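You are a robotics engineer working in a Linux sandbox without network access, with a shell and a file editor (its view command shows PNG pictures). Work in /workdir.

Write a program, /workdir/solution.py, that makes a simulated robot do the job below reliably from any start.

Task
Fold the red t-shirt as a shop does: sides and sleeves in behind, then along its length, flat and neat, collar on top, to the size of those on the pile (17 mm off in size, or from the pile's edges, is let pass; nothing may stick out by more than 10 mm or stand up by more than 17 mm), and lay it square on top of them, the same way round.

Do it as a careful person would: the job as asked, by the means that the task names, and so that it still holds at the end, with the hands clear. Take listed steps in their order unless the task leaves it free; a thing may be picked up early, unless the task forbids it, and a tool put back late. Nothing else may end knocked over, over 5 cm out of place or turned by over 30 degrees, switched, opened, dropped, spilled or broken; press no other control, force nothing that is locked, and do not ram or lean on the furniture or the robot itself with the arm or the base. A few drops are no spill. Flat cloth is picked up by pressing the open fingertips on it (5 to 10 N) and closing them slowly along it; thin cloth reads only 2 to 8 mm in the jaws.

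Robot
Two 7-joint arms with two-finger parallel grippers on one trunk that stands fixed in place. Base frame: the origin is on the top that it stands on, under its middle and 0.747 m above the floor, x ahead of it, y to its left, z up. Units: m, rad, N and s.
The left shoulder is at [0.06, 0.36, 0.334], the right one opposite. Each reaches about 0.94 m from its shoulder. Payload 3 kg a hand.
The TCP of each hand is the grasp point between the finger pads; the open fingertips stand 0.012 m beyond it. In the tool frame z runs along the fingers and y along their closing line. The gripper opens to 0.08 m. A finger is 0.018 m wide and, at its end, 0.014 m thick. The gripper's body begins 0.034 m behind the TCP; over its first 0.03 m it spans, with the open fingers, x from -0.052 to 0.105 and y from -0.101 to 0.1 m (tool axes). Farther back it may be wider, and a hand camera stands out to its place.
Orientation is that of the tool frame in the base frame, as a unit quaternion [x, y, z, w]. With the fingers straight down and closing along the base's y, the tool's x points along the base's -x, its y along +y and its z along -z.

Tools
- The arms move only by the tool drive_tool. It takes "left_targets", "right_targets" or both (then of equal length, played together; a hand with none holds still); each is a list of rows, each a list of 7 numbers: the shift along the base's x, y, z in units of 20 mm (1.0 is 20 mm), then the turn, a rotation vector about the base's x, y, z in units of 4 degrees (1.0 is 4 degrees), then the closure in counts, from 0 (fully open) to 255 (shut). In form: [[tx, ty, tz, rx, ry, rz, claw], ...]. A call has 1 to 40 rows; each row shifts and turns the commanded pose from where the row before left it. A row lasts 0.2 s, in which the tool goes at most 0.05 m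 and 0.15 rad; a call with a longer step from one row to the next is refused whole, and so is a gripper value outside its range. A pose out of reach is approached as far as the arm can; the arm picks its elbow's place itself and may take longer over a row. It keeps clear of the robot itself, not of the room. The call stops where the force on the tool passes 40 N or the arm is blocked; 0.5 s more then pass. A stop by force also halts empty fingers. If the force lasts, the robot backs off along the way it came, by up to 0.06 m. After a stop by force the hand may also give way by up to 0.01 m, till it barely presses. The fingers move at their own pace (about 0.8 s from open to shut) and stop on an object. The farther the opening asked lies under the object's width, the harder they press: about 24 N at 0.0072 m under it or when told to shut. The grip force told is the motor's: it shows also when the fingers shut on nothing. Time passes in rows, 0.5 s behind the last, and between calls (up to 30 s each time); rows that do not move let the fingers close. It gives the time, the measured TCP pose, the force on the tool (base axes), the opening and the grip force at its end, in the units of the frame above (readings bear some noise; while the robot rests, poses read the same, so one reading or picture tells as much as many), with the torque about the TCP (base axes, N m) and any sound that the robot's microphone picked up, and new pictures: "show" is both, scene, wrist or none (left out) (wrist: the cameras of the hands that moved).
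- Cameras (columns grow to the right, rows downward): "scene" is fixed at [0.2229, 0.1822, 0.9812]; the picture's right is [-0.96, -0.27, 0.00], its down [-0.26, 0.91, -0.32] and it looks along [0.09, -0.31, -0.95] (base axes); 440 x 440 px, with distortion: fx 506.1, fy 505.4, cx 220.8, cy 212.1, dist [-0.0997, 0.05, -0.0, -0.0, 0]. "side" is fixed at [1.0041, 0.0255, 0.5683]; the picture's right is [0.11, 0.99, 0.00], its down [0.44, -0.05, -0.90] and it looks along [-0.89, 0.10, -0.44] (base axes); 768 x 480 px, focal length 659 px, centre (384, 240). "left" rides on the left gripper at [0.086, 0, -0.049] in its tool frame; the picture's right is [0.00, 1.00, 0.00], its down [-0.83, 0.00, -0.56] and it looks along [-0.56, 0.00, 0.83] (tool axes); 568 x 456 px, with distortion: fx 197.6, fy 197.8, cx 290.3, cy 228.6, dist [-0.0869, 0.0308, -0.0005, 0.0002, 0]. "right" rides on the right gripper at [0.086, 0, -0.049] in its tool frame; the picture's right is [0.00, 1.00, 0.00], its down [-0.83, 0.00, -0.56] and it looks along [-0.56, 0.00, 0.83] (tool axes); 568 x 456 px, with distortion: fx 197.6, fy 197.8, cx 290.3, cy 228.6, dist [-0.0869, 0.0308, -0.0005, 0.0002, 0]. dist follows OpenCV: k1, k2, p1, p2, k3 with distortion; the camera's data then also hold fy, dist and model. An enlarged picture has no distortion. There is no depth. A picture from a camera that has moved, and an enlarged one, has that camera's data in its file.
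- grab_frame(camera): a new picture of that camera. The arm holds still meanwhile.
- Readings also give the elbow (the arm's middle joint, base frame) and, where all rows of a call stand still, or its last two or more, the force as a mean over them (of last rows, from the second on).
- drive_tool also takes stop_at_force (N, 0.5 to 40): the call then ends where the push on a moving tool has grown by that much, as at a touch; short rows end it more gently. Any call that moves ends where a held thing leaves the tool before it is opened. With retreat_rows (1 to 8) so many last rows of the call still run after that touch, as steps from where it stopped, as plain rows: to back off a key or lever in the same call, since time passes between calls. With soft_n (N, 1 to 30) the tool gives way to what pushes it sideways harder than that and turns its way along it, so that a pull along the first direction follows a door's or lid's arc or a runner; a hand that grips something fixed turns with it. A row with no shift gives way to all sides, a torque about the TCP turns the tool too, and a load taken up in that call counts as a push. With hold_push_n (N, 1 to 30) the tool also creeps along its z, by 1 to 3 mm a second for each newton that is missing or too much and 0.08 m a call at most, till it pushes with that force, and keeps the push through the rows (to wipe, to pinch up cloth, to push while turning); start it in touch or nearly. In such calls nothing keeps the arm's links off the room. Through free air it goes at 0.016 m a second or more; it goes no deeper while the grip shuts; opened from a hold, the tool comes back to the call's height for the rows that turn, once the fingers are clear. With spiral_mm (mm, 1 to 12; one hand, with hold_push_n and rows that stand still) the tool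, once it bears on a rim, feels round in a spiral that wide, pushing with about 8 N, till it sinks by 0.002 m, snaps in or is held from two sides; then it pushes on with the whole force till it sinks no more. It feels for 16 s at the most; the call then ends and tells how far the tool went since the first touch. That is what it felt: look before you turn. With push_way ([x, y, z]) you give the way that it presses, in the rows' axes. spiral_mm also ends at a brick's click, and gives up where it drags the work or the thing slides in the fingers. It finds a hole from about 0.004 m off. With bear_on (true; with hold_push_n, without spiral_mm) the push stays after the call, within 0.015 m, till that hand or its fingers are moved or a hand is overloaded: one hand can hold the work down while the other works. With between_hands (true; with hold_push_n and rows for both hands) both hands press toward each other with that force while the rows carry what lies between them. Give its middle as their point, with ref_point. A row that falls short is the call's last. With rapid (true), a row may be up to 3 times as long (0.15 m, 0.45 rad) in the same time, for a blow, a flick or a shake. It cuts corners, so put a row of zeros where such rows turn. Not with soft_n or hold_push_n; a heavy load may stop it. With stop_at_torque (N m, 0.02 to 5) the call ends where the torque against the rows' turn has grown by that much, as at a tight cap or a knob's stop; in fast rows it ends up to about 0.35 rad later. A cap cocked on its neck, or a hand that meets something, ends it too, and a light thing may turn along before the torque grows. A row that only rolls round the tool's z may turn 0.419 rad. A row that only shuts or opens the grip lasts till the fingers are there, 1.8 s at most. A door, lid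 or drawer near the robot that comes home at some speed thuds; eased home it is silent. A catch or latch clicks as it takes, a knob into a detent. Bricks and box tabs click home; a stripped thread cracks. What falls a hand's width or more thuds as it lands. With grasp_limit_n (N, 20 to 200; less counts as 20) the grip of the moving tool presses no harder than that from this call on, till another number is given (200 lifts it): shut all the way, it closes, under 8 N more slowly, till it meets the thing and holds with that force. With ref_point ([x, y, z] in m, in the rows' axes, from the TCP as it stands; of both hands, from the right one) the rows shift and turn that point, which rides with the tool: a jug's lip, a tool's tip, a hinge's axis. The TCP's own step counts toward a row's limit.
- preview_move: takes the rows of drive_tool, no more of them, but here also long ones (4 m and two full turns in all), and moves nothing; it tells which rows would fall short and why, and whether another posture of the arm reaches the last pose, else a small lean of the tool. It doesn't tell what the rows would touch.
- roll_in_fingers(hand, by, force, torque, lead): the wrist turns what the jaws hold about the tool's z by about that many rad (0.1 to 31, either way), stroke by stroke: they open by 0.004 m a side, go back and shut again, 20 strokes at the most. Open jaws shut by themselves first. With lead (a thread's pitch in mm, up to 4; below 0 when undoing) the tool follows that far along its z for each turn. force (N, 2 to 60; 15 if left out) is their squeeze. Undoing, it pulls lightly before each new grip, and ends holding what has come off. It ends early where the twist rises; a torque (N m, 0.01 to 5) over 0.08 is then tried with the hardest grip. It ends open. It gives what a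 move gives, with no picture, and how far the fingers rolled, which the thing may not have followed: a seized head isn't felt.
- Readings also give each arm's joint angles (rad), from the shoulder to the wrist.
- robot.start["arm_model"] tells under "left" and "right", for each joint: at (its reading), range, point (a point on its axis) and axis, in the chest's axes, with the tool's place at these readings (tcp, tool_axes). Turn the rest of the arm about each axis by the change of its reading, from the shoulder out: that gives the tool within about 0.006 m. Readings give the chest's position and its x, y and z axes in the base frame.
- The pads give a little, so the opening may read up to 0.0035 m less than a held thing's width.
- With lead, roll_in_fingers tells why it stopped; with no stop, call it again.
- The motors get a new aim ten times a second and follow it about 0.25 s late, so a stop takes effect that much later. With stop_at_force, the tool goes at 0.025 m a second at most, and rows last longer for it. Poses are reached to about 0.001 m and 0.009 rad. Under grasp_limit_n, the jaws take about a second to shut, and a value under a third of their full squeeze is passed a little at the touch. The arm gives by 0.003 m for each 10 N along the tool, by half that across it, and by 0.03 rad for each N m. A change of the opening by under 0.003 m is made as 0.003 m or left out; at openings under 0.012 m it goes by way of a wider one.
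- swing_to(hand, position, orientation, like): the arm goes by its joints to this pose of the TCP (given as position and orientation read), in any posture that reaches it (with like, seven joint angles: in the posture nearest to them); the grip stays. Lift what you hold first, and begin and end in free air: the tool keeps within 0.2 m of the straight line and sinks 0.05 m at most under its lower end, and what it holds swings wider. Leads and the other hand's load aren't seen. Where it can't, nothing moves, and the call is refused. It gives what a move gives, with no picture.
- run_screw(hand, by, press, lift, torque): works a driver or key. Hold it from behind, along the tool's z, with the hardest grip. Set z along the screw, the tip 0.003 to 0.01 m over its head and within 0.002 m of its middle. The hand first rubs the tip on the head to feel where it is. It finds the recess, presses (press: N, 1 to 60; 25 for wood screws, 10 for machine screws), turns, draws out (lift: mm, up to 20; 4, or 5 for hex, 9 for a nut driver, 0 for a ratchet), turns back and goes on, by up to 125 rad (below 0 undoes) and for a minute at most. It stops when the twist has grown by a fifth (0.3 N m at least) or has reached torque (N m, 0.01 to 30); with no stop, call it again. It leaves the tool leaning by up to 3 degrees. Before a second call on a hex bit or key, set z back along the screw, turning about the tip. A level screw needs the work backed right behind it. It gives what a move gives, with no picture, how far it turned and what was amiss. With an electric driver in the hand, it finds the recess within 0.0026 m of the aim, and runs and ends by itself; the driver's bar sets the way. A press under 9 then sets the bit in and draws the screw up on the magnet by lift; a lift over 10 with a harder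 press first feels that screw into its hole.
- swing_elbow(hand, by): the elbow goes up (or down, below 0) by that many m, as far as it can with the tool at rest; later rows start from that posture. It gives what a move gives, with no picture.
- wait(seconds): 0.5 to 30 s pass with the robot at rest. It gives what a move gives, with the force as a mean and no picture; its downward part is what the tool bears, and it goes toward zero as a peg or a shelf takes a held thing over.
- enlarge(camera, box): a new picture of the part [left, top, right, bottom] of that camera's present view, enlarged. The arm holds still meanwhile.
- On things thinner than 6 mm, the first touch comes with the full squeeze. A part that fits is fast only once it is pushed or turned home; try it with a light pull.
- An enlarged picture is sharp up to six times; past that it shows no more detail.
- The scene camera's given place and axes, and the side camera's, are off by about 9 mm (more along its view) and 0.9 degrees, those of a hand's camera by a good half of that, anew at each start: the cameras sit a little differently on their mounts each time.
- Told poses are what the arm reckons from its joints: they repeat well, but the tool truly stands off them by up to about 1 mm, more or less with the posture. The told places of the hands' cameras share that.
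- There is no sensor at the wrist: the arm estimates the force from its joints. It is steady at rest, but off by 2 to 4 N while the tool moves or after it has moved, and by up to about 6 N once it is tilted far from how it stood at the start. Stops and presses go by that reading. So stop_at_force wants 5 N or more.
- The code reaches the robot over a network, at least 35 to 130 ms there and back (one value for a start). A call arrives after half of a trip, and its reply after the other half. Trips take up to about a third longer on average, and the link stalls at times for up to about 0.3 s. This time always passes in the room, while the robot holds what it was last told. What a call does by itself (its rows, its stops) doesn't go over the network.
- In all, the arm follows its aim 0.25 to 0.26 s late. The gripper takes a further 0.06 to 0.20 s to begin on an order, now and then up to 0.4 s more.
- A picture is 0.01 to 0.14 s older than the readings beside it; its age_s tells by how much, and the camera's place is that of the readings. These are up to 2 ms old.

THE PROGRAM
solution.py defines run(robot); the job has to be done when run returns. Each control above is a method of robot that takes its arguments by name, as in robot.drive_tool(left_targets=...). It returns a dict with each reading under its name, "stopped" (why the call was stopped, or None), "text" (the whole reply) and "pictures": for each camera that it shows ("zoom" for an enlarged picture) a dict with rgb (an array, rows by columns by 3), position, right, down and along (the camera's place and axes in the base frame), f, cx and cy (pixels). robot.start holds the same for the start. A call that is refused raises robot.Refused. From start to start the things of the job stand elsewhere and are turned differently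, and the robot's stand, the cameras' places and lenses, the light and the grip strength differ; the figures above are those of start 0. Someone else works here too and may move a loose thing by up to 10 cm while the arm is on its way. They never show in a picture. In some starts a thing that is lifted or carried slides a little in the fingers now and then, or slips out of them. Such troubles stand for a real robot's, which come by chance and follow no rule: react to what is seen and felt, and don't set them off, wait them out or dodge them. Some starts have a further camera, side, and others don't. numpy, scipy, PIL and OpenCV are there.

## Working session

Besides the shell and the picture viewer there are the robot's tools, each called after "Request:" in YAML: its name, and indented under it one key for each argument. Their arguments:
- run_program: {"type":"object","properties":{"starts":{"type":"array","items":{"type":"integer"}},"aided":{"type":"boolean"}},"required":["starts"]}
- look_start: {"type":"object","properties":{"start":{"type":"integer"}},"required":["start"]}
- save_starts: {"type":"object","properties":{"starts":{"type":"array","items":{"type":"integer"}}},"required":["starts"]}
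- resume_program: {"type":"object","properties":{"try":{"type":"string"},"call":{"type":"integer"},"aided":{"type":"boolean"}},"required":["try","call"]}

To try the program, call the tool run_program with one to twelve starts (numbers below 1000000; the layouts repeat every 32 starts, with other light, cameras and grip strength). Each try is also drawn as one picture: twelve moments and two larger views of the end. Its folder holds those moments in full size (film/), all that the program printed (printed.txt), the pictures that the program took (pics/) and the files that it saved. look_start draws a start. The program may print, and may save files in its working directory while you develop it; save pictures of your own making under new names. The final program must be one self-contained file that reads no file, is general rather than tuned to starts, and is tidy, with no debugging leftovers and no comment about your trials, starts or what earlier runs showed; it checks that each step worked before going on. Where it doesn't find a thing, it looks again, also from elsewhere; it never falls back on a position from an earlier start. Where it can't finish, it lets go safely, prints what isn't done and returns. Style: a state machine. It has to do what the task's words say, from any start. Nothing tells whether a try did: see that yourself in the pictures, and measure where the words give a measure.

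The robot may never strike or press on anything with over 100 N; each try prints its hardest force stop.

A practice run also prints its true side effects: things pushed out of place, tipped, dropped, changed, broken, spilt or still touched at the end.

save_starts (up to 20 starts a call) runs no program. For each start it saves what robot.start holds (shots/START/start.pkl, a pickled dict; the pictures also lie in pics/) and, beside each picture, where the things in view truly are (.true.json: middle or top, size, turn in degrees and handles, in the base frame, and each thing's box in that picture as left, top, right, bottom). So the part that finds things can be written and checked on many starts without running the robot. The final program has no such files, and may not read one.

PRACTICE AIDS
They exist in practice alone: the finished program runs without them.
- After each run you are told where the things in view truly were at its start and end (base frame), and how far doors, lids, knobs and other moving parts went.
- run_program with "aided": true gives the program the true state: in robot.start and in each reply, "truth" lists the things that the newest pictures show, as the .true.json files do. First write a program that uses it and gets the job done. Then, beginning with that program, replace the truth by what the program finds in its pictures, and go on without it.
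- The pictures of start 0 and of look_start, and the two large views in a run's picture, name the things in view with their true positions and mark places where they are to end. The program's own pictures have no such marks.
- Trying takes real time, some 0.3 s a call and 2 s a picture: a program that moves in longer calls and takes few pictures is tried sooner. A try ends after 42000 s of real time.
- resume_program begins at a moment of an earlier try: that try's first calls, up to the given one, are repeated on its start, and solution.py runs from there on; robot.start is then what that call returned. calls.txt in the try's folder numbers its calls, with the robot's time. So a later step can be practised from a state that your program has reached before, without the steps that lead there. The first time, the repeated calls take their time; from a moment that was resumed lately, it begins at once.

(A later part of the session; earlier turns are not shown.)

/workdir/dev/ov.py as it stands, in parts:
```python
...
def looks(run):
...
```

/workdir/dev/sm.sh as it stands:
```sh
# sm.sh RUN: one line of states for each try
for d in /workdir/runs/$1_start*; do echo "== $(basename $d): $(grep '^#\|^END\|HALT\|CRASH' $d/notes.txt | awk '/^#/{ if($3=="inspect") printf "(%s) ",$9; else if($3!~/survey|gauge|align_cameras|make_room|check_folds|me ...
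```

```bash
cd /workdir/dev; ls; tail -40 /tmp/w/b.txt
```

```text
all.sh
base0.py
c1.py
c10.py
c11.py
c2.py
c3.py
c4.py
c5.py
c6.py
c7.py
c8.py
c9.py
calls.py
ce.py
ce2.py
cs.py
ct.py
ct2.py
dbg.py
dry.py
e1.py
e10.py
e11.py
e12.py
e13.py
e14.py
e15.py
e16.py
e17.py
e18.py
e19.py
e2.py
e20.py
e3.py
e4.py
e5.py
e6.py
e7.py
e8.py
e9.py
e_.py
ed.py
edges.pkl
fake.py
fin.py
fo.py
fs.py
hem.py
kin0.py
lay2.py
lays.py
ld.py
lm.py
m00_head.py
m10_motion.py
m20_camera.py
m30_sight.py
m40_hands.py
m50_job.py
map1.py
mk.py
mk.sh
mkl.py
old
old_laying_fold.txt
old_laying_side.txt
old_m50_hemfold.txt
ov.py
pc.py
pk.py
place.py
pr.py
ps.py
r.sh
rect.py
rope.py
sheet.py
show.sh
sm.sh
some.sh
st.py
t1.py
t10.py
t11.py
t12.py
t13.py
t14.py
t2.py
t3.py
t4.py
t5.py
t6.py
t7.py
t8.py
t9.py
top.py
truth0.pkl
v5.sh
vis.py
world.py
x_dev.py
x_exp.py
x_run.py
zs.py
   l [0.37, 0.04, 0.08][63, 37, 0] r [0.29, -0.02, 0.08][40, -14, 0] r.reach7=0.121 o.gap0=0.018
   l [0.37, 0.04, 0.02][63, 37, 0] r [0.29, -0.02, 0.02][40, -14, 0] o.gap0=0.018
   l [0.37, 0.04, -0.0][63, 37, 0] r [0.29, -0.02, -0.0][40, -14, 0] l.floor0=0.005 o.gap0=0.018
   l [0.36, 0.05, 0.1][65, 42, -7] r [0.29, -0.01, 0.1][40, -13, 8] r.reach7=0.166 o.gap0=0.032
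   l [0.33, 0.08, 0.28][66, 36, -13] r [0.26, 0.02, 0.28][41, -19, 4] o.gap0=0.034
   l [0.36, 0.24, 0.28][61, 31, -12] r [0.28, 0.19, 0.28][36, -18, 20]
   l [0.38, 0.41, 0.28][56, 31, -15] r [0.29, 0.36, 0.28][31, -18, 11] r.room2=0.017 o.gap0=0.019
   l [0.39, 0.4, 0.24][57, 27, -19] r [0.3, 0.35, 0.24][32, -17, 3] r.room2=0.030 o.gap0=0.019
   l [0.43, 0.32, 0.15][57, 30, -14] r [0.35, 0.27, 0.15][33, -20, 13] r.room2=0.021
   l [0.47, 0.25, 0.07][58, 34, -5] r [0.39, 0.2, 0.07][33, -23, 9] r.room2=0.035 o.gap0=0.034
   l [0.47, 0.25, 0.07][58, 34, -5] r [0.39, 0.2, 0.07][33, -23, 9] r.room2=0.035 o.gap0=0.034
   l [0.47, 0.25, 0.1][58, 34, -5] r [0.39, 0.2, 0.1][33, -23, 9] o.gap0=0.034
   l [0.46, 0.24, 0.18][63, 32, -5] r [0.39, 0.15, 0.15][63, -5, 18] o.gap0=0.027
   l [0.35, 0.02, 0.08][-140, -21, 0] r [0.27, -0.04, 0.08][28, -14, 0] r.reach7=0.100 o.gap0=0.028
   l [0.35, 0.02, 0.02][-140, -21, 0] r [0.27, -0.04, 0.02][28, -14, 0] o.gap0=0.027
   l [0.35, 0.02, -0.0][-140, -21, 0] r [0.27, -0.04, -0.0][28, -14, 0] l.floor3=0.006 o.gap0=0.023
   l [0.34, 0.02, 0.1][-140, -28, 6] r [0.26, -0.03, 0.1][28, -9, 8]
   l [0.32, 0.06, 0.28][-139, -35, 3] r [0.24, -0.0, 0.28][27, -8, 39]
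   l [0.35, 0.23, 0.28][-141, -22, 22] r [0.27, 0.18, 0.28][25, -23, -7]
   l [0.38, 0.41, 0.28][-143, -22, 19] r [0.29, 0.36, 0.28][23, -22, -15] r.room2=0.035
   l [0.39, 0.4, 0.24][-143, -24, 17] r [0.3, 0.35, 0.24][23, -20, -12] r.room2=0.027
   l [0.43, 0.32, 0.15][-143, -23, 17] r [0.35, 0.27, 0.15][24, -18, -3] r.room2=0.026
   l [0.47, 0.25, 0.07][-142, -22, 4] r [0.39, 0.2, 0.07][24, -19, -1] r.room2=0.032
   l [0.47, 0.25, 0.07][-142, -22, 4] r [0.39, 0.2, 0.07][24, -19, -1] r.room2=0.032
   l [0.47, 0.25, 0.1][-142, -22, 4] r [0.39, 0.2, 0.1][24, -19, -1] r.room2=0.035
   l [0.46, 0.24, 0.18][-133, -22, 10] r [0.39, 0.15, 0.15][33, -11, 5] o.gap0=0.027
   l [0.35, 0.02, 0.08][-143, -22, 0] r [0.27, -0.04, 0.08][29, -13, 0] r.reach7=0.094 o.gap0=0.026
   l [0.35, 0.02, 0.02][-143, -22, 0] r [0.27, -0.04, 0.02][29, -13, 0] o.gap0=0.026
   l [0.35, 0.02, -0.0][-143, -22, 0] r [0.27, -0.04, -0.0][29, -13, 0] l.floor3=0.004 o.gap0=0.027
   l [0.34, 0.02, 0.1][-142, -29, -1] r [0.26, -0.03, 0.1][28, -10, 8]
   l [0.32, 0.06, 0.28][-142, -36, 2] r [0.24, -0.0, 0.28][28, -4, 33]
   l [0.35, 0.23, 0.28][-145, -22, 22] r [0.27, 0.18, 0.28][25, -28, 1]
   l [0.38, 0.41, 0.28][-147, -21, 10] r [0.29, 0.36, 0.28][22, -24, -12]
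   l [0.39, 0.4, 0.24][-147, -22, 10] r [0.3, 0.35, 0.24][22, -21, -10]
   l [0.43, 0.32, 0.15][-147, -22, 13] r [0.35, 0.27, 0.15][22, -20, -1]
   l [0.47, 0.25, 0.07][-147, -20, 3] r [0.39, 0.2, 0.07][22, -20, 0]
   l [0.47, 0.25, 0.07][-147, -20, 3] r [0.39, 0.2, 0.07][22, -20, 0]
   l [0.47, 0.25, 0.1][-147, -20, 3] r [0.39, 0.2, 0.1][22, -20, 0]
   l [0.46, 0.24, 0.18][-142, -23, -1] r [0.39, 0.15, 0.15][27, -12, -2]
17 draw_out 4 spread 61/4s smooth 17 20 slide (55) 4 4 smooth 19 fold_side 18 18 fold_side x 13 slide (42) 1 1 fold_side 11 11 fold_length x 53 37 32 slide (-6) 0 0 fold_length 32 32 x 292/5s x x slide (-70) 2 2 198/5s x x 65 slide (-50) 31 31 65/2s x x 66/2s fetch_pile [-0.02, -0.2] 0 63/2s 34/5s slide (-5) 21 21 36/5s carry 36/5s pat return_pile 0
```

```bash
cd /workdir/dev; mkdir -p old/ctx14; cp m[0-9]*.py old/ctx14/; sh sm.sh 074; timeout 500 python3 t7.py 074_start192 074_start196 074_start200 074_start211 074_start194
```

```text
== 074_start192: (0.22) draw:37 (0.44) spread:54 (0.74) spread:72 (0.72) smooth:91 slide:91 (0.72) smooth:104 (0.93) smooth:118 (0.94) side:132 side:148 length:165 slide:165 length:182 recover:196 length:202 check_packet:228 slide:231 check_packet:244 carry:246 check_pile:263 pat:271 check_pile:294 pat:301 check_pile:326 pat:333 check_pile:355 recover:362 HALT END t 511.7 w 3286 
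      1 PRINT fold_length: a pinch took no cloth
      1 PRINT edges beyond those of the pile: [[-8, 14], [5, 2]] mm, standing up: 24 mm
      1 PRINT edges beyond those of the pile: [[1, 14], [5, 2]] mm, standing up: 15 mm
      1 PRINT edges beyond those of the pile: [[3, 17], [5, 2]] mm, standing up: 12 mm
      1 PRINT edges beyond those of the pile: [[3, 16], [5, 2]] mm, standing up: 10 mm
      1 PRINT check_pile: the t-shirt does not lie flat and square on the pile
== 074_start194: (0.22) draw:37 (0.46) spread:55 (0.66) spread:74 draw:74 (0.43) spread:90 (0.74) smooth:108 slide:108 (0.68) smooth:122 recover:135 (0.79) side:139 side:154 slide:154 side:169 length:185 slide:185 length:203 recover:217 length:221 slide:221 length:238 check_packet:263 carry:266 check_pile:282 pat:290 check_pile:316 pat:323 check_pile:351 pat:358 check_pile:383 recover:390 HALT END t 583.8 w 3490 
      1 PRINT smooth: a move was stopped: stopped in row 2 (left hand): the force on the tool passed its limit at 47 N (the readings are from after the stop);
      1 PRINT fold_length: a pinch took no cloth
      1 PRINT edges beyond those of the pile: [[-15, 7], [28, -2]] mm, standing up: 20 mm
      1 PRINT edges beyond those of the pile: [[-10, 8], [27, 0]] mm, standing up: 19 mm
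      1 PRINT edges beyond those of the pile: [[-5, 12], [29, 0]] mm, standing up: 12 mm
      1 PRINT edges beyond those of the pile: [[-4, 13], [29, 0]] mm, standing up: 10 mm
      1 PRINT check_pile: the t-shirt does not lie flat and square on the pile
== 074_start196: (0.22) draw:37 gather:37 (0.21) draw:56 (0.42) spread:73 (0.56) spread:91 (0.62) smooth:108 slide:108 (0.64) smooth:122 (0.79) smooth:137 (0.8) smooth:153 (0.8) smooth:167 (0.89) smooth:183 (0.89) smooth:197 (0.9) side:211 smooth:226 side:241 length:256 check_packet:279 slide:282 check_packet:295 fetch_pile:297 check_packet:323 carry:326 check_pile:343 pat:352 check_pile:379 pat:386 check_pile:414 pat:421 check_pile:446 return_pile:453 END t 642.7 w 3857 
      1 PRINT edges beyond those of the pile: [[-17, 3], [15, 4]] mm, standing up: 24 mm
      1 PRINT edges beyond those of the pile: [[-10, 5], [13, -2]] mm, standing up: 15 mm
      1 PRINT edges beyond those of the pile: [[-9, 6], [14, -1]] mm, standing up: 13 mm
      1 PRINT edges beyond those of the pile: [[-8, 6], [15, -1]] mm, standing up: 12 mm
      1 PRINT Done: the red t-shirt lies folded on the pile.
== 074_start200: (0.22) draw:37 (0.41) spread:53 (0.71) smooth:71 slide:71 (0.71) smooth:85 (0.92) smooth:101 (0.94) side:115 side:131 recover:145 side:149 length:165 slide:165 length:182 recover:197 length:203 check_packet:228 fetch_pile:231 check_packet:257 carry:260 check_pile:278 pat:286 check_pile:312 recover:319 HALT END t 475.1 w 2857 
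      1 PRINT fold_side: a pinch took no cloth
      1 PRINT fold_length: a pinch took no cloth
      1 PRINT edges beyond those of the pile: [[-4, 17], [-4, 9]] mm, standing up: 21 mm
      1 PRINT edges beyond those of the pile: [[2, 17], [-6, 8]] mm, standing up: 11 mm
      1 PRINT check_pile: the t-shirt does not lie flat and square on the pile
== 074_start205: (0.22) draw:37 (0.47) spread:53 (0.72) smooth:71 slide:71 (0.71) smooth:89 (0.81) side:104 side:118 slide:118 side:134 recover:146 side:150 slide:150 side:165 recover:181 HALT END t 261.1 w 1376 
      1 PRINT fold_side: a pinch took no cloth
      1 PRINT check_folds: a side fold is not straight
== 074_start211: (0.22) draw:37 gather:37 (0.23) draw:54 (0.38) spread:70 (0.7) spread:86 (0.73) smooth:104 slide:104 (0.73) smooth:117 (0.97) side:132 side:146 slide:146 side:161 length:177 slide:177 length:193 recover:205 length:209 check_packet:231 slide:234 check_packet:249 fetch_pile:251 check_packet:278 carry:281 check_pile:297 pat:305 check_pile:333 recover:340 HALT END t 510.1 w 3123 
      1 PRINT fold_length: a pinch took no cloth
      1 PRINT edges beyond those of the pile: [[1, 16], [10, -1]] mm, standing up: 18 mm
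      1 PRINT edges beyond those of the pile: [[6, 17], [9, -2]] mm, standing up: 10 mm
      1 PRINT check_pile: the t-shirt does not lie flat and square on the pile
074_start192 186 size [440. 172.] [(-83, 82), (-86, 85), (-84, 85), (-82, 83), (-84, 80)] N [422.  -2.] top 0.033 grips [[392.0, -59.0], [399.0, 58.0]]
074_start192 206 size [440. 171.] [(-82, 81), (-86, 84), (-84, 85), (-84, 83), (-85, 80)] N [424.  -0.] top 0.029 grips [[391.0, -60.0], [400.0, 59.0]]
074_start192 235 size [220. 175.] [(-88, 87), (-87, 87), (-85, 86), (-83, 71)] N [204.  -6.] top 0.061 grips []
074_start192 250 size [228. 176.] [(-89, 86), (-86, 87), (-85, 86), (-85, 81)] N [215. -10.] top 0.051 grips [[34.0, -45.0], [32.0, 47.0]]
074_start196 260 size [421. 186.] [(-83, 83), (-87, 87), (-88, 88), (-86, 87), (-91, 90)] N [408. -38.] top 0.034 grips [[372.0, 70.0], [386.0, -69.0]]
074_start196 286 size [219. 182.] [(-89, 91), (-91, 90), (-86, 85), (-88, 86)] N [195.  33.] top 0.043 grips []
074_start196 301 size [217. 185.] [(-90, 89), (-93, 91), (-87, 88), (-89, 89)] N [199.  32.] top 0.04 grips []
074_start196 330 size [217. 185.] [(-91, 89), (-93, 91), (-87, 88), (-89, 89)] N [198.  32.] top 0.04 grips [[31.0, 43.0], [28.0, -45.0]]
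074_start200 186 size [441. 171.] [(-82, 86), (-84, 85), (-83, 80), (-81, 79), (-77, 82)] N [424.   1.] top 0.034 grips [[406.0, -57.0], [395.0, 55.0]]
074_start200 207 size [441. 169.] [(-82, 84), (-83, 85), (-83, 81), (-81, 80), (-76, 82)] N [424.   6.] top 0.034 grips [[397.0, -55.0], [400.0, 57.0]]
074_start200 235 size [219. 172.] [(-83, 84), (-86, 85), (-86, 85), (-81, 84)] N [170. -13.] top 0.056 grips []
074_start200 264 size [219. 172.] [(-83, 84), (-86, 84), (-85, 85), (-82, 84)] N [170. -14.] top 0.056 grips [[27.0, -45.0], [30.0, 45.0]]
074_start211 197 size [441. 170.] [(-80, 84), (-85, 84), (-84, 83), (-81, 83), (-77, 80)] N [422.   0.] top 0.035 grips [[400.0, 58.0], [401.0, -62.0]]
074_start211 213 size [442. 169.] [(-82, 84), (-85, 84), (-83, 84), (-82, 82), (-81, 79)] N [423.  -2.] top 0.034 grips [[398.0, 58.0], [394.0, -63.0]]
074_start211 238 size [241. 177.] [(-86, 85), (-88, 88), (-87, 88), (-83, 62)] N [222.  -4.] top 0.039 grips []
074_start211 255 size [245. 172.] [(-83, 82), (-84, 86), (-85, 86), (-82, 81)] N [229.  -5.] top 0.037 grips []
074_start211 285 size [245. 172.] [(-83, 82), (-84, 86), (-84, 86), (-82, 81)] N [229.  -5.] top 0.037 grips [[32.0, 46.0], [31.0, -44.0]]
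074_start194 207 size [436. 180.] [(-75, 86), (-86, 86), (-92, 86), (-86, 86), (-72, 85)] N [423.   1.] top 0.039 grips [[396.0, -62.0], [398.0, 61.0]]
074_start194 242 size [437. 181.] [(-75, 85), (-87, 86), (-92, 87), (-85, 85), (-73, 85)] N [426.   2.] top 0.038 grips [[381.0, -57.0], [396.0, 62.0]]
074_start194 270 size [238. 184.] [(-89, 92), (-88, 92), (-86, 85), (-83, 82)] N [223.   8.] top 0.041 grips [[24.0, -41.0], [29.0, 46.0]]
```

View /workdir/v/a.png

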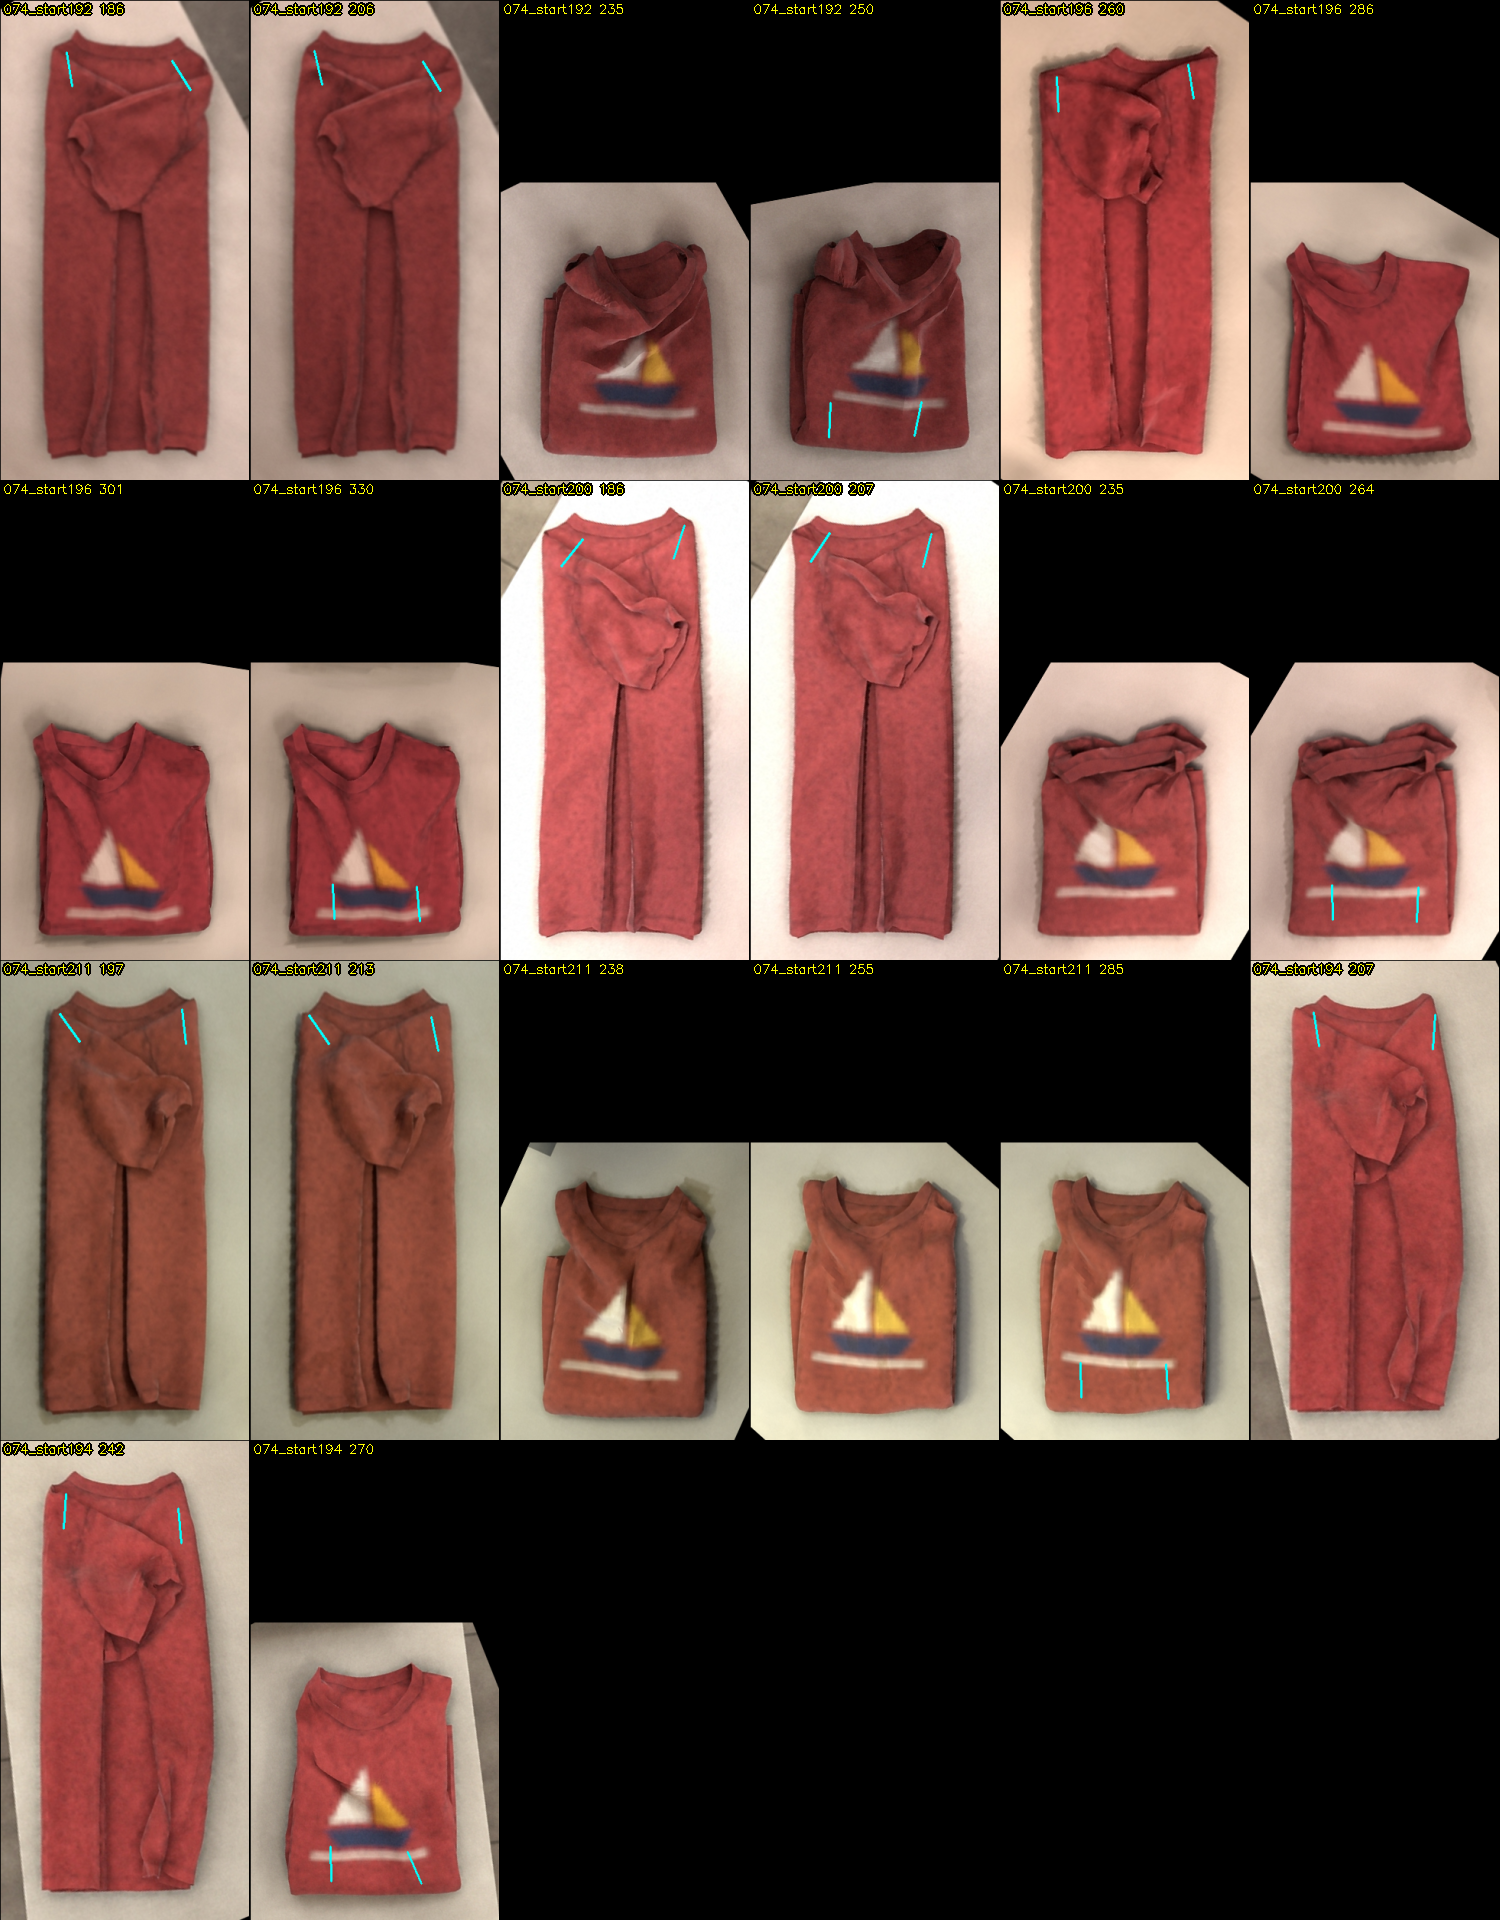

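```bash
cd /workdir/dev; cat t11.py; python3 t11.py fold_length 074; python3 t11.py fold_length 073; cat x_dev.py x_run.py | head -120
```

```text
import glob,sys,re
for d in sorted(sum([glob.glob(f'/workdir/runs/{a}_start*') for a in sys.argv[2:]],[])):
    try: L=open(d+'/notes.txt').read().split('\n')
    except: continue
    st=pl=pr=''
    for l in L:
        if l.startswith('#'): st=l.split()[2]
        elif l.startswith('   plan'): pl=' '.join(re.findall(r'[lr] \[[^\]]*\]\[[^\]]*\]',l))
        elif l.startswith('   press'): pr=re.sub(r'F\[[^,]*,[^,]*, ','F[',l[9:])
        elif l.startswith('   shut') and st in sys.argv[1].split(','): print(d[14:].replace('start',''),st[5:],pl.replace(', ',','),'|',pr.replace('0.00','').replace('[','').replace(']',''),'|',l[8:])
074_192 length l [0.513,0.173][183,-19] r [0.4,0.235][163,35] | l z48 y23 F4.2 r z39 y14 F3.2 | 0.0 0.004
074_192 length l [0.515,0.176][184,-19] r [0.401,0.242][166,34] | l z45 y20 F4.7 r z34 y30 F6.6 | 0.003 0.004
074_194 length l [0.174,-0.135][-31,-7] r [0.291,-0.196][162,-22] | l z29 y30 F6.9 r z39 y14 F5.4 | 0.0 0.002
074_194 length l [0.204,-0.136][-196,34] r [0.323,-0.196][155,-19] | l z40 y15 F5.1 r z29 y22 F10.6 | 0.002 0.004
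074_196 length l [0.457,0.163][-54,-8] r [0.549,0.053][134,-7] | l z45 y20 F6.0 r z43 y18 F4.3 | 0.003 0.003
074_200 length l [0.408,-0.237][11,-18] r [0.511,-0.171][-9,34] | l z30 y30 F6.5 r z41 y16 F1.9 | 0.0 0.003
074_200 length l [0.403,-0.232][-165,35] r [0.514,-0.177][-184,-20] | l z34 y09 F5.8 r z44 y19 F2.6 | 0.002 0.004
074_211 length l [0.486,-0.121][59,34] r [0.374,-0.177][30,-4] | l z38 y13 F4.4 r z42 y17 F5.9 | 0.003 0.0
074_211 length l [0.492,-0.12][60,32] r [0.376,-0.173][36,-5] | l z41 y16 F5.4 r z44 y19 F3.3 | 0.005 0.004
073_160 length l [0.37,0.225][-29,1] r [0.498,0.162][-17,34] | l z49 y-01 F2.9 r z41 y16 F5.3 | 0.003 0.002
073_169 length l [0.424,0.164][-183,-18] r [0.285,0.181][155,31] | l z38 y13 F2.5 r z49 y24 F6.5 | 0.002 0.003

# ---- development helpers (not part of the final program) ----
import time, pickle
class Spy:
    """logs every call"""
    def __init__(s, robot):
        s._r=robot; s.start=robot.start; s.Refused=robot.Refused; s.n=0; s.moved=0; s.t0=time.time(); s.T=None; s.log=[]
        s._see(robot.start)
    def _see(s,r):
        for t in r.get('truth') or []:
            if t['name']=='red t-shirt': s.T=t
    def __getattr__(s,name):
        f=getattr(s._r,name)
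        def g(**kw):
            r=f(**kw); s.n+=1; s._see(r)
            if name in('drive_tool','swing_to'): s.moved=s.n
            e={k:v for k,v in r.items() if k not in('pictures',)}; e['call']=name; e['n']=s.n; e['kw']=kw; e['wall']=time.time()-s.t0
            s.log.append(e); pickle.dump(s.log,open('log.pkl','wb'))
            for c,p in (r.get('pictures') or {}).items():
                d={k:v for k,v in p.items() if k!='rgb'}; d['jpg']=cv2.imencode('.jpg',p['rgb'][:,:,::-1],[cv2.IMWRITE_JPEG_QUALITY,97,cv2.IMWRITE_JPEG_SAMPLING_FACTOR,cv2.IMWRITE_JPEG_SAMPLING_FACTOR_444])[1]; d['kw']={k:v for k,v in kw.items() if 'targets' not in k}
                pickle.dump(d,open(f'p{s.n:03d}_{c}.pkl','wb'))
            if r.get('stopped') and 'as much as was asked' not in r['stopped']: note('STOP',s.n,r['stopped'])
            for x in r['text'].split('\n'):
                if 'leant' in x or 'out of reach' in x or 'sound' in x: note('TEXT',s.n,x)
            return r
        return g
_notes=[]
def note(*a):
    _notes.append(' '.join(str(np.round(x,3).tolist()) if isinstance(x,(np.ndarray,float)) else str(x) for x in a)); open('notes.txt','w').write('\n'.join(_notes)+'\n')
def rep(b,tag):
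    r=b.robot; l=b.last; T=r.T
    note(f'#{r.n}',tag,'t',l['t'],'w',round(time.time()-r.t0),*[f"| {h[0]} {np.round(l[h+'_position'],3).tolist()} F{l[h+'_ft_force']} o{l[h+'_opening']}" for h in HANDS])
    if T: note('     ',T['own_corners'],T['neck'],T['lies_open'],T['top_z'])
    return T


# ---- development harness ----
import base64, zlib, traceback
def _enc(o):
    if isinstance(o,(Table,Pile,Frame)): return ('@',type(o).__name__,_enc(o.__dict__))
    if isinstance(o,dict): return {k:_enc(v) for k,v in o.items()}
    return o
def _dec(o):
    if isinstance(o,tuple) and len(o)==3 and isinstance(o[0],str) and o[0]=='@':
        x=object.__new__(globals()[o[1]]); x.__dict__.update(_dec(o[2])); return x
    if isinstance(o,dict): return {k:_dec(v) for k,v in o.items()}
    return o
class Halt(Exception): pass
def peek(job,h,eye,target,pitch=-35):
    job.bench.go({h:Way(np.array(eye,float),heading(np.array(target[:2])-eye[:2]),pitch,give=EXACT)})
def shoot(job,h,c,r):
    P=job.body.now[h].pose; R=rotation(P); d=dict(job.bench.robot.start['pictures'].get(h) or dict(rgb=np.zeros((456,568,3)),f=197.6,cx=290,cy=228))
    d.update(position=P[:3]+R@[0.086,0,-0.061],right=R@[0,1,0],down=R@[-.83,0,-.56],along=R@[-.56,0,.83])
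    job.bench.enlarged(h,Picture(d),np.array(c)+r*np.vstack([np.eye(3),-np.eye(3)]))
def run(robot):
    r=Spy(robot); job=Job(r); b=job.body; snaps={}; counts={}; r.job=job
    for key,blob in SNAPS.items():
        if len(SNAPS)==1 or abs(key-robot.start['t'])<1e-6:
            d=pickle.loads(zlib.decompress(base64.b64decode(blob))); snaps[0]=d; pickle.dump(snaps,open('snaps.pkl','wb')); d=_dec(d)
            job.__dict__.update(d['job']); job.bench.__dict__.update(d['bench']); b.walls=d['walls']; b.table=job.bench.table.height; b.pile=job.bench.pile
            for h in HANDS: b.now[h].claw=d['claw'][h]
            job.resume=getattr(job,CONF.get('state') or {**dict.fromkeys('smooth lay_by_hem spread draw_out gather turn_round'.split(),'inspect'),**dict.fromkeys('fold_side fold_length'.split(),'check_folds'),**dict.fromkeys('carry fetch_pile'.split(),'check_packet')}.get(d['state'],d['state']))
    def wrapstate(name):
        f=getattr(Job,name)
        def g(self):
            counts[name]=counts.get(name,0)+1
            if self.bench.pile is not None:
                snaps.setdefault(r.moved,_enc(dict(state=name,job={k:v for k,v in self.__dict__.items() if k not in('bench','body','outline','resume')},claw={h:b.now[h].claw for h in HANDS},
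                    bench={k:v for k,v in self.bench.__dict__.items() if k not in('robot','body')},walls=b.walls,t=b.last['t'])))
                pickle.dump(snaps,open('snaps.pkl','wb'))
            T=r.T; note(f'#{r.n} (m{r.moved}) {name} t',b.last['t'],'w',round(time.time()-r.t0),*(['open',T['lies_open'],'top',T['top_z']] if T else []))
            if counts[name]>CONF.get('most',{}).get(name,999) or b.last['t']-robot.start['t']>CONF.get('seconds',1e9) and name not in CONF.get('free',()): raise Halt
            return f(self)
        g.__name__=name; setattr(Job,name,g)
    for name in STATES:
        if hasattr(Job,name): wrapstate(name)
    job.resume=getattr(job,job.resume.__name__)
    begin0=Body.begin
    def begin(self,P):
        if len(next(iter(P.ways.values())))>4: note('   plan',P.index,'cost',round(P.cost,1),*[f'{h[0]} {np.round(w[2].tip[:2],3).tolist()}{[round(a) for a in (w[2].yaw,w[2].pitch)]}->{np.round(w[-3].tip,3).tolist()}{[round(a) for a in (w[-3].yaw,w[-3].pitch,w[-3].roll)]}' for h,w in P.ways.items()])
        return begin0(self,P)
    Body.begin=begin
    move0=Body.move
    def move(self,ways,**k):
        if any(w.claw==SHUT for v in ways.values() for w in v): note('   press',*[f"{h[0]} z{self.tip(h)[2]-self.table-tip_rise(self.now[h].pose[4]):.4f} y{job.bench.yielded(h):.4f} F{self.last[h+'_ft_force']}" for h in ways])
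        n=len(next(iter(ways.values())))
        if CONF.get('watch') and getattr(job,'watching',None) and len(ways)==1 and job.watching not in ways and job.bench.holds(*ways) and all(w.give==EXACT for v in ways.values() for w in v):
            for i in range(n):
                s=move0(self,part(ways,i,i+1),**k); c=self.tip(*ways); shoot(job,job.watching,at(c,max(c[2]-0.1,0.08)),0.2)
                if s: return s
            return s
        if CONF.get('film') and n>4 and all(w.give==EXACT for v in ways.values() for w in v):
            for i in range(0,n,CONF['film']):
                s=move0(self,part(ways,i,i+CONF['film']),**k); r.grab_frame(camera='side')
                if s: return s
            return s
        s=move0(self,ways,**k)
        if any(w.claw==SHUT for v in ways.values() for w in v): note('   shut',*[self.opening(h) for h in ways])
        if 'stop_at_force' in k: note('   touch',*[f"{h[0]} {np.round(self.tip(h),4).tolist()} F{self.last[h+'_ft_force']}" for h in ways])
        return s
    Body.move=move
    globals()['print']=lambda *a:(note('PRINT',*a),__import__('builtins').print(*a))
    try: CONF.get('go',Job.run)(job)
    except Halt: note('HALT')
    except Exception: note('CRASH',traceback.format_exc()); raise
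    note('END t',b.last['t'],'w',round(time.time()-r.t0))
STATES='survey gauge align_cameras make_room measure_pile inspect gather draw_out turn_round spread lay_by_hem smooth fold_side check_folds slide fold_length check_packet fetch_pile return_pile carry check_pile pat relay nudge search recover give_up finish'.split()
```

```bash
cd /workdir/dev; cat ov.py; cat ld.py; python3 - <<'E'
from ov import *
for run in ('074_start194','074_start205','074_start196','074_start192','074_start200','074_start211'):
    print(run,[n for n,*_ in looks(run)])
E
```

```text
"""ov.py run... : every look of these runs, rectified, with outline, truth and the following pinch"""
from ld import *
def looks(run):
    L=log(run); sn=snaps(run); out=[]
    for i,e in enumerate(L):
        if e['call']=='enlarge' and L[i-1]['call']=='enlarge' :
            k=max([k for k in sn if k<=e['n']],default=min(sn)); b=sn[k]['bench']; ps=[]
            for j in(i-1,i):
                h=L[j]['kw']['camera']; p=pic(f'/workdir/runs/{run}/p{j+1:03d}_zoom.pkl'); m=[x for x in L[:j] if h+'_orientation' in x]
                if m: p.correct(pose(m[-1],h),b['camera_shifts'][h],b['camera_turns'][h] if 'camera_turns' in b else np.zeros(3))
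                ps.append(p)
            T=[t for x in L[:i+1] for t in x.get('truth') or [] if t['name']=='red t-shirt']
            grips=[]
            for x in L[i+1:]:
                if x['call']=='enlarge': break
                hs=[h for h in S.HANDS if x['kw'].get(h+'_targets') and x['kw'][h+'_targets'][-1][6]==255]
                if hs: grips=[pose(x,h) for h in hs]; break
            out.append((e['n'],ps,b,T[-1] if T else None,grips))
    return out
def draw(ps,b,T,grips,half=None,fit=True):
    tb=b['table']; z=tb.height+0.005
    r=S.Outline(ps,S.is_red,z,tb,S.Grid(*S.WORK_AREA,0.005)); lo,hi=r.points.min(0),r.points.max(0); half=half or (hi-lo).max()/2+0.04; c=(lo+hi)/2
    o=S.Outline(ps,S.is_red,z,tb,S.Grid(lo-.05,hi+.05,0.0015)); g=S.Grid(c-half,c+half,half/300)
    p=min(ps,key=lambda p:S.norm(p.position[:2]-c)); im=g.flatten(p,z)[0].copy()
    px=lambda xy:np.int32(g.index(xy)[...,::-1]*8)
    for k in cv2.findContours(o.mask.astype(np.uint8),0,1)[0]: cv2.polylines(im,[px(o.grid.low+k[:,0,::-1]*o.grid.cell)],1,(0,255,0),1,cv2.LINE_AA,3)
    if T:
        for i,q in enumerate(T['own_corners']+[T['neck']]): cv2.circle(im,tuple(px(q[:2])),24,(0,0,255),-1,8,3)
    for P in grips:
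        d=S.direction(P[3]+90)*0.018; cv2.line(im,tuple(px(P[:2]-d)),tuple(px(P[:2]+d)),(0,255,255),2,8,3)
    im=np.ascontiguousarray(im[::-1,::-1])
    if T:
        for i,q in enumerate(T['own_corners']+[T['neck']]): cv2.putText(im,'0123N'[i],tuple(600-px(q[:2])//8+4),0,0.6,(0,0,255),2)
    return im,o
if __name__=='__main__':
    ims=[]
    for a in sys.argv[2:]:
        run,*sel=a.split(':'); ls=looks(run)
        for n,ps,b,T,grips in ([ls[int(i)] for i in sel[0].split(',') if -len(ls)<=int(i)<len(ls)] if sel else ls[1:]):
            im,o=draw(ps,b,T,grips); ims.append((im,f'{run} #{n} A{o.area:.3f}'+(f" open {T['lies_open']} top {T['top_z']-b['table'].height:.3f}" if T else '')))
    c=int(sys.argv[1]); w=min(600,1500//c); sheet(ims,c,w,w)
"""loads the program's modules and saved pictures"""
import glob,types,pickle,cv2,numpy as np,sys,os
from scipy.spatial.transform import Rotation
S=types.ModuleType('S'); exec(compile(''.join(open(f).read() for f in sorted(glob.glob('/workdir/dev/m[0-9]*.py'))),'S','exec'),S.__dict__)
def raw(f):
    d=pickle.load(open(f,'rb')); d['rgb']=cv2.imdecode(d['jpg'],1)[:,:,::-1]; return d
def pic(f): return S.Picture(raw(f))
def log(run): return pickle.load(open(f'/workdir/runs/{run}/log.pkl','rb'))
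def pose(e,h):
    R=Rotation.from_quat(e[h+'_orientation']).as_matrix(); y,p,r=Rotation.from_matrix(R@S.FINGERS_DOWN).as_euler('ZYX',degrees=True)
    return np.r_[np.array(e[h+'_position'])+0.012*R[:,2],y,p,-r]
def dec(o):
    if isinstance(o,tuple) and len(o)==3 and isinstance(o[0],str) and o[0]=='@':
        x=object.__new__(getattr(S,o[1])); x.__dict__.update(dec(o[2])); return x
    if isinstance(o,dict): return {k:dec(v) for k,v in o.items()}
    return o
def snaps(run): return dec(pickle.load(open(f'/workdir/runs/{run}/snaps.pkl','rb')))
def sheet(ims,cols,w,h,out='/workdir/v/a.png'):
    rows=(len(ims)+cols-1)//cols; o=np.zeros((rows*h,cols*w,3),np.uint8)
    for i,im in enumerate(ims):
        im,txt=im if isinstance(im,tuple) else (im,'')
        s=min(w/im.shape[1],h/im.shape[0]); im=cv2.resize(np.ascontiguousarray(im),(int(im.shape[1]*s),int(im.shape[0]*s)),interpolation=cv2.INTER_AREA)
        for k,t in enumerate(txt.split('\n')): cv2.putText(im,t,(3,13+14*k),0,0.42,(0,0,0),3); cv2.putText(im,t,(3,13+14*k),0,0.42,(255,255,0),1)
        o[i//cols*h:i//cols*h+im.shape[0],i%cols*w:i%cols*w+im.shape[1]]=im
    cv2.imwrite(out,o[:,:,::-1])
S.Table.leeway=0.05
074_start194 [8, 41, 59, 78, 94, 112, 126, 143, 158, 173, 189, 207, 225, 242, 270]
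074_start205 [8, 41, 57, 75, 93, 108, 122, 138, 154, 169, 185]
074_start196 [8, 41, 60, 77, 95, 112, 126, 141, 157, 171, 187, 201, 215, 230, 245, 260, 286, 301, 330]
074_start192 [8, 41, 58, 76, 95, 108, 122, 136, 152, 169, 186, 206, 235, 250]
074_start200 [8, 41, 57, 75, 89, 105, 119, 135, 153, 169, 186, 207, 235, 264]
074_start211 [8, 41, 58, 74, 90, 108, 121, 136, 150, 165, 181, 197, 213, 238, 255, 285]
```

```bash
cd /workdir/dev; timeout 550 python3 ov.py 4 074_start196:5,6,7,8,9,10,11,12 074_start205:3,4,5,6 074_start194:5,6,7,8
```

```text
(no output)
```

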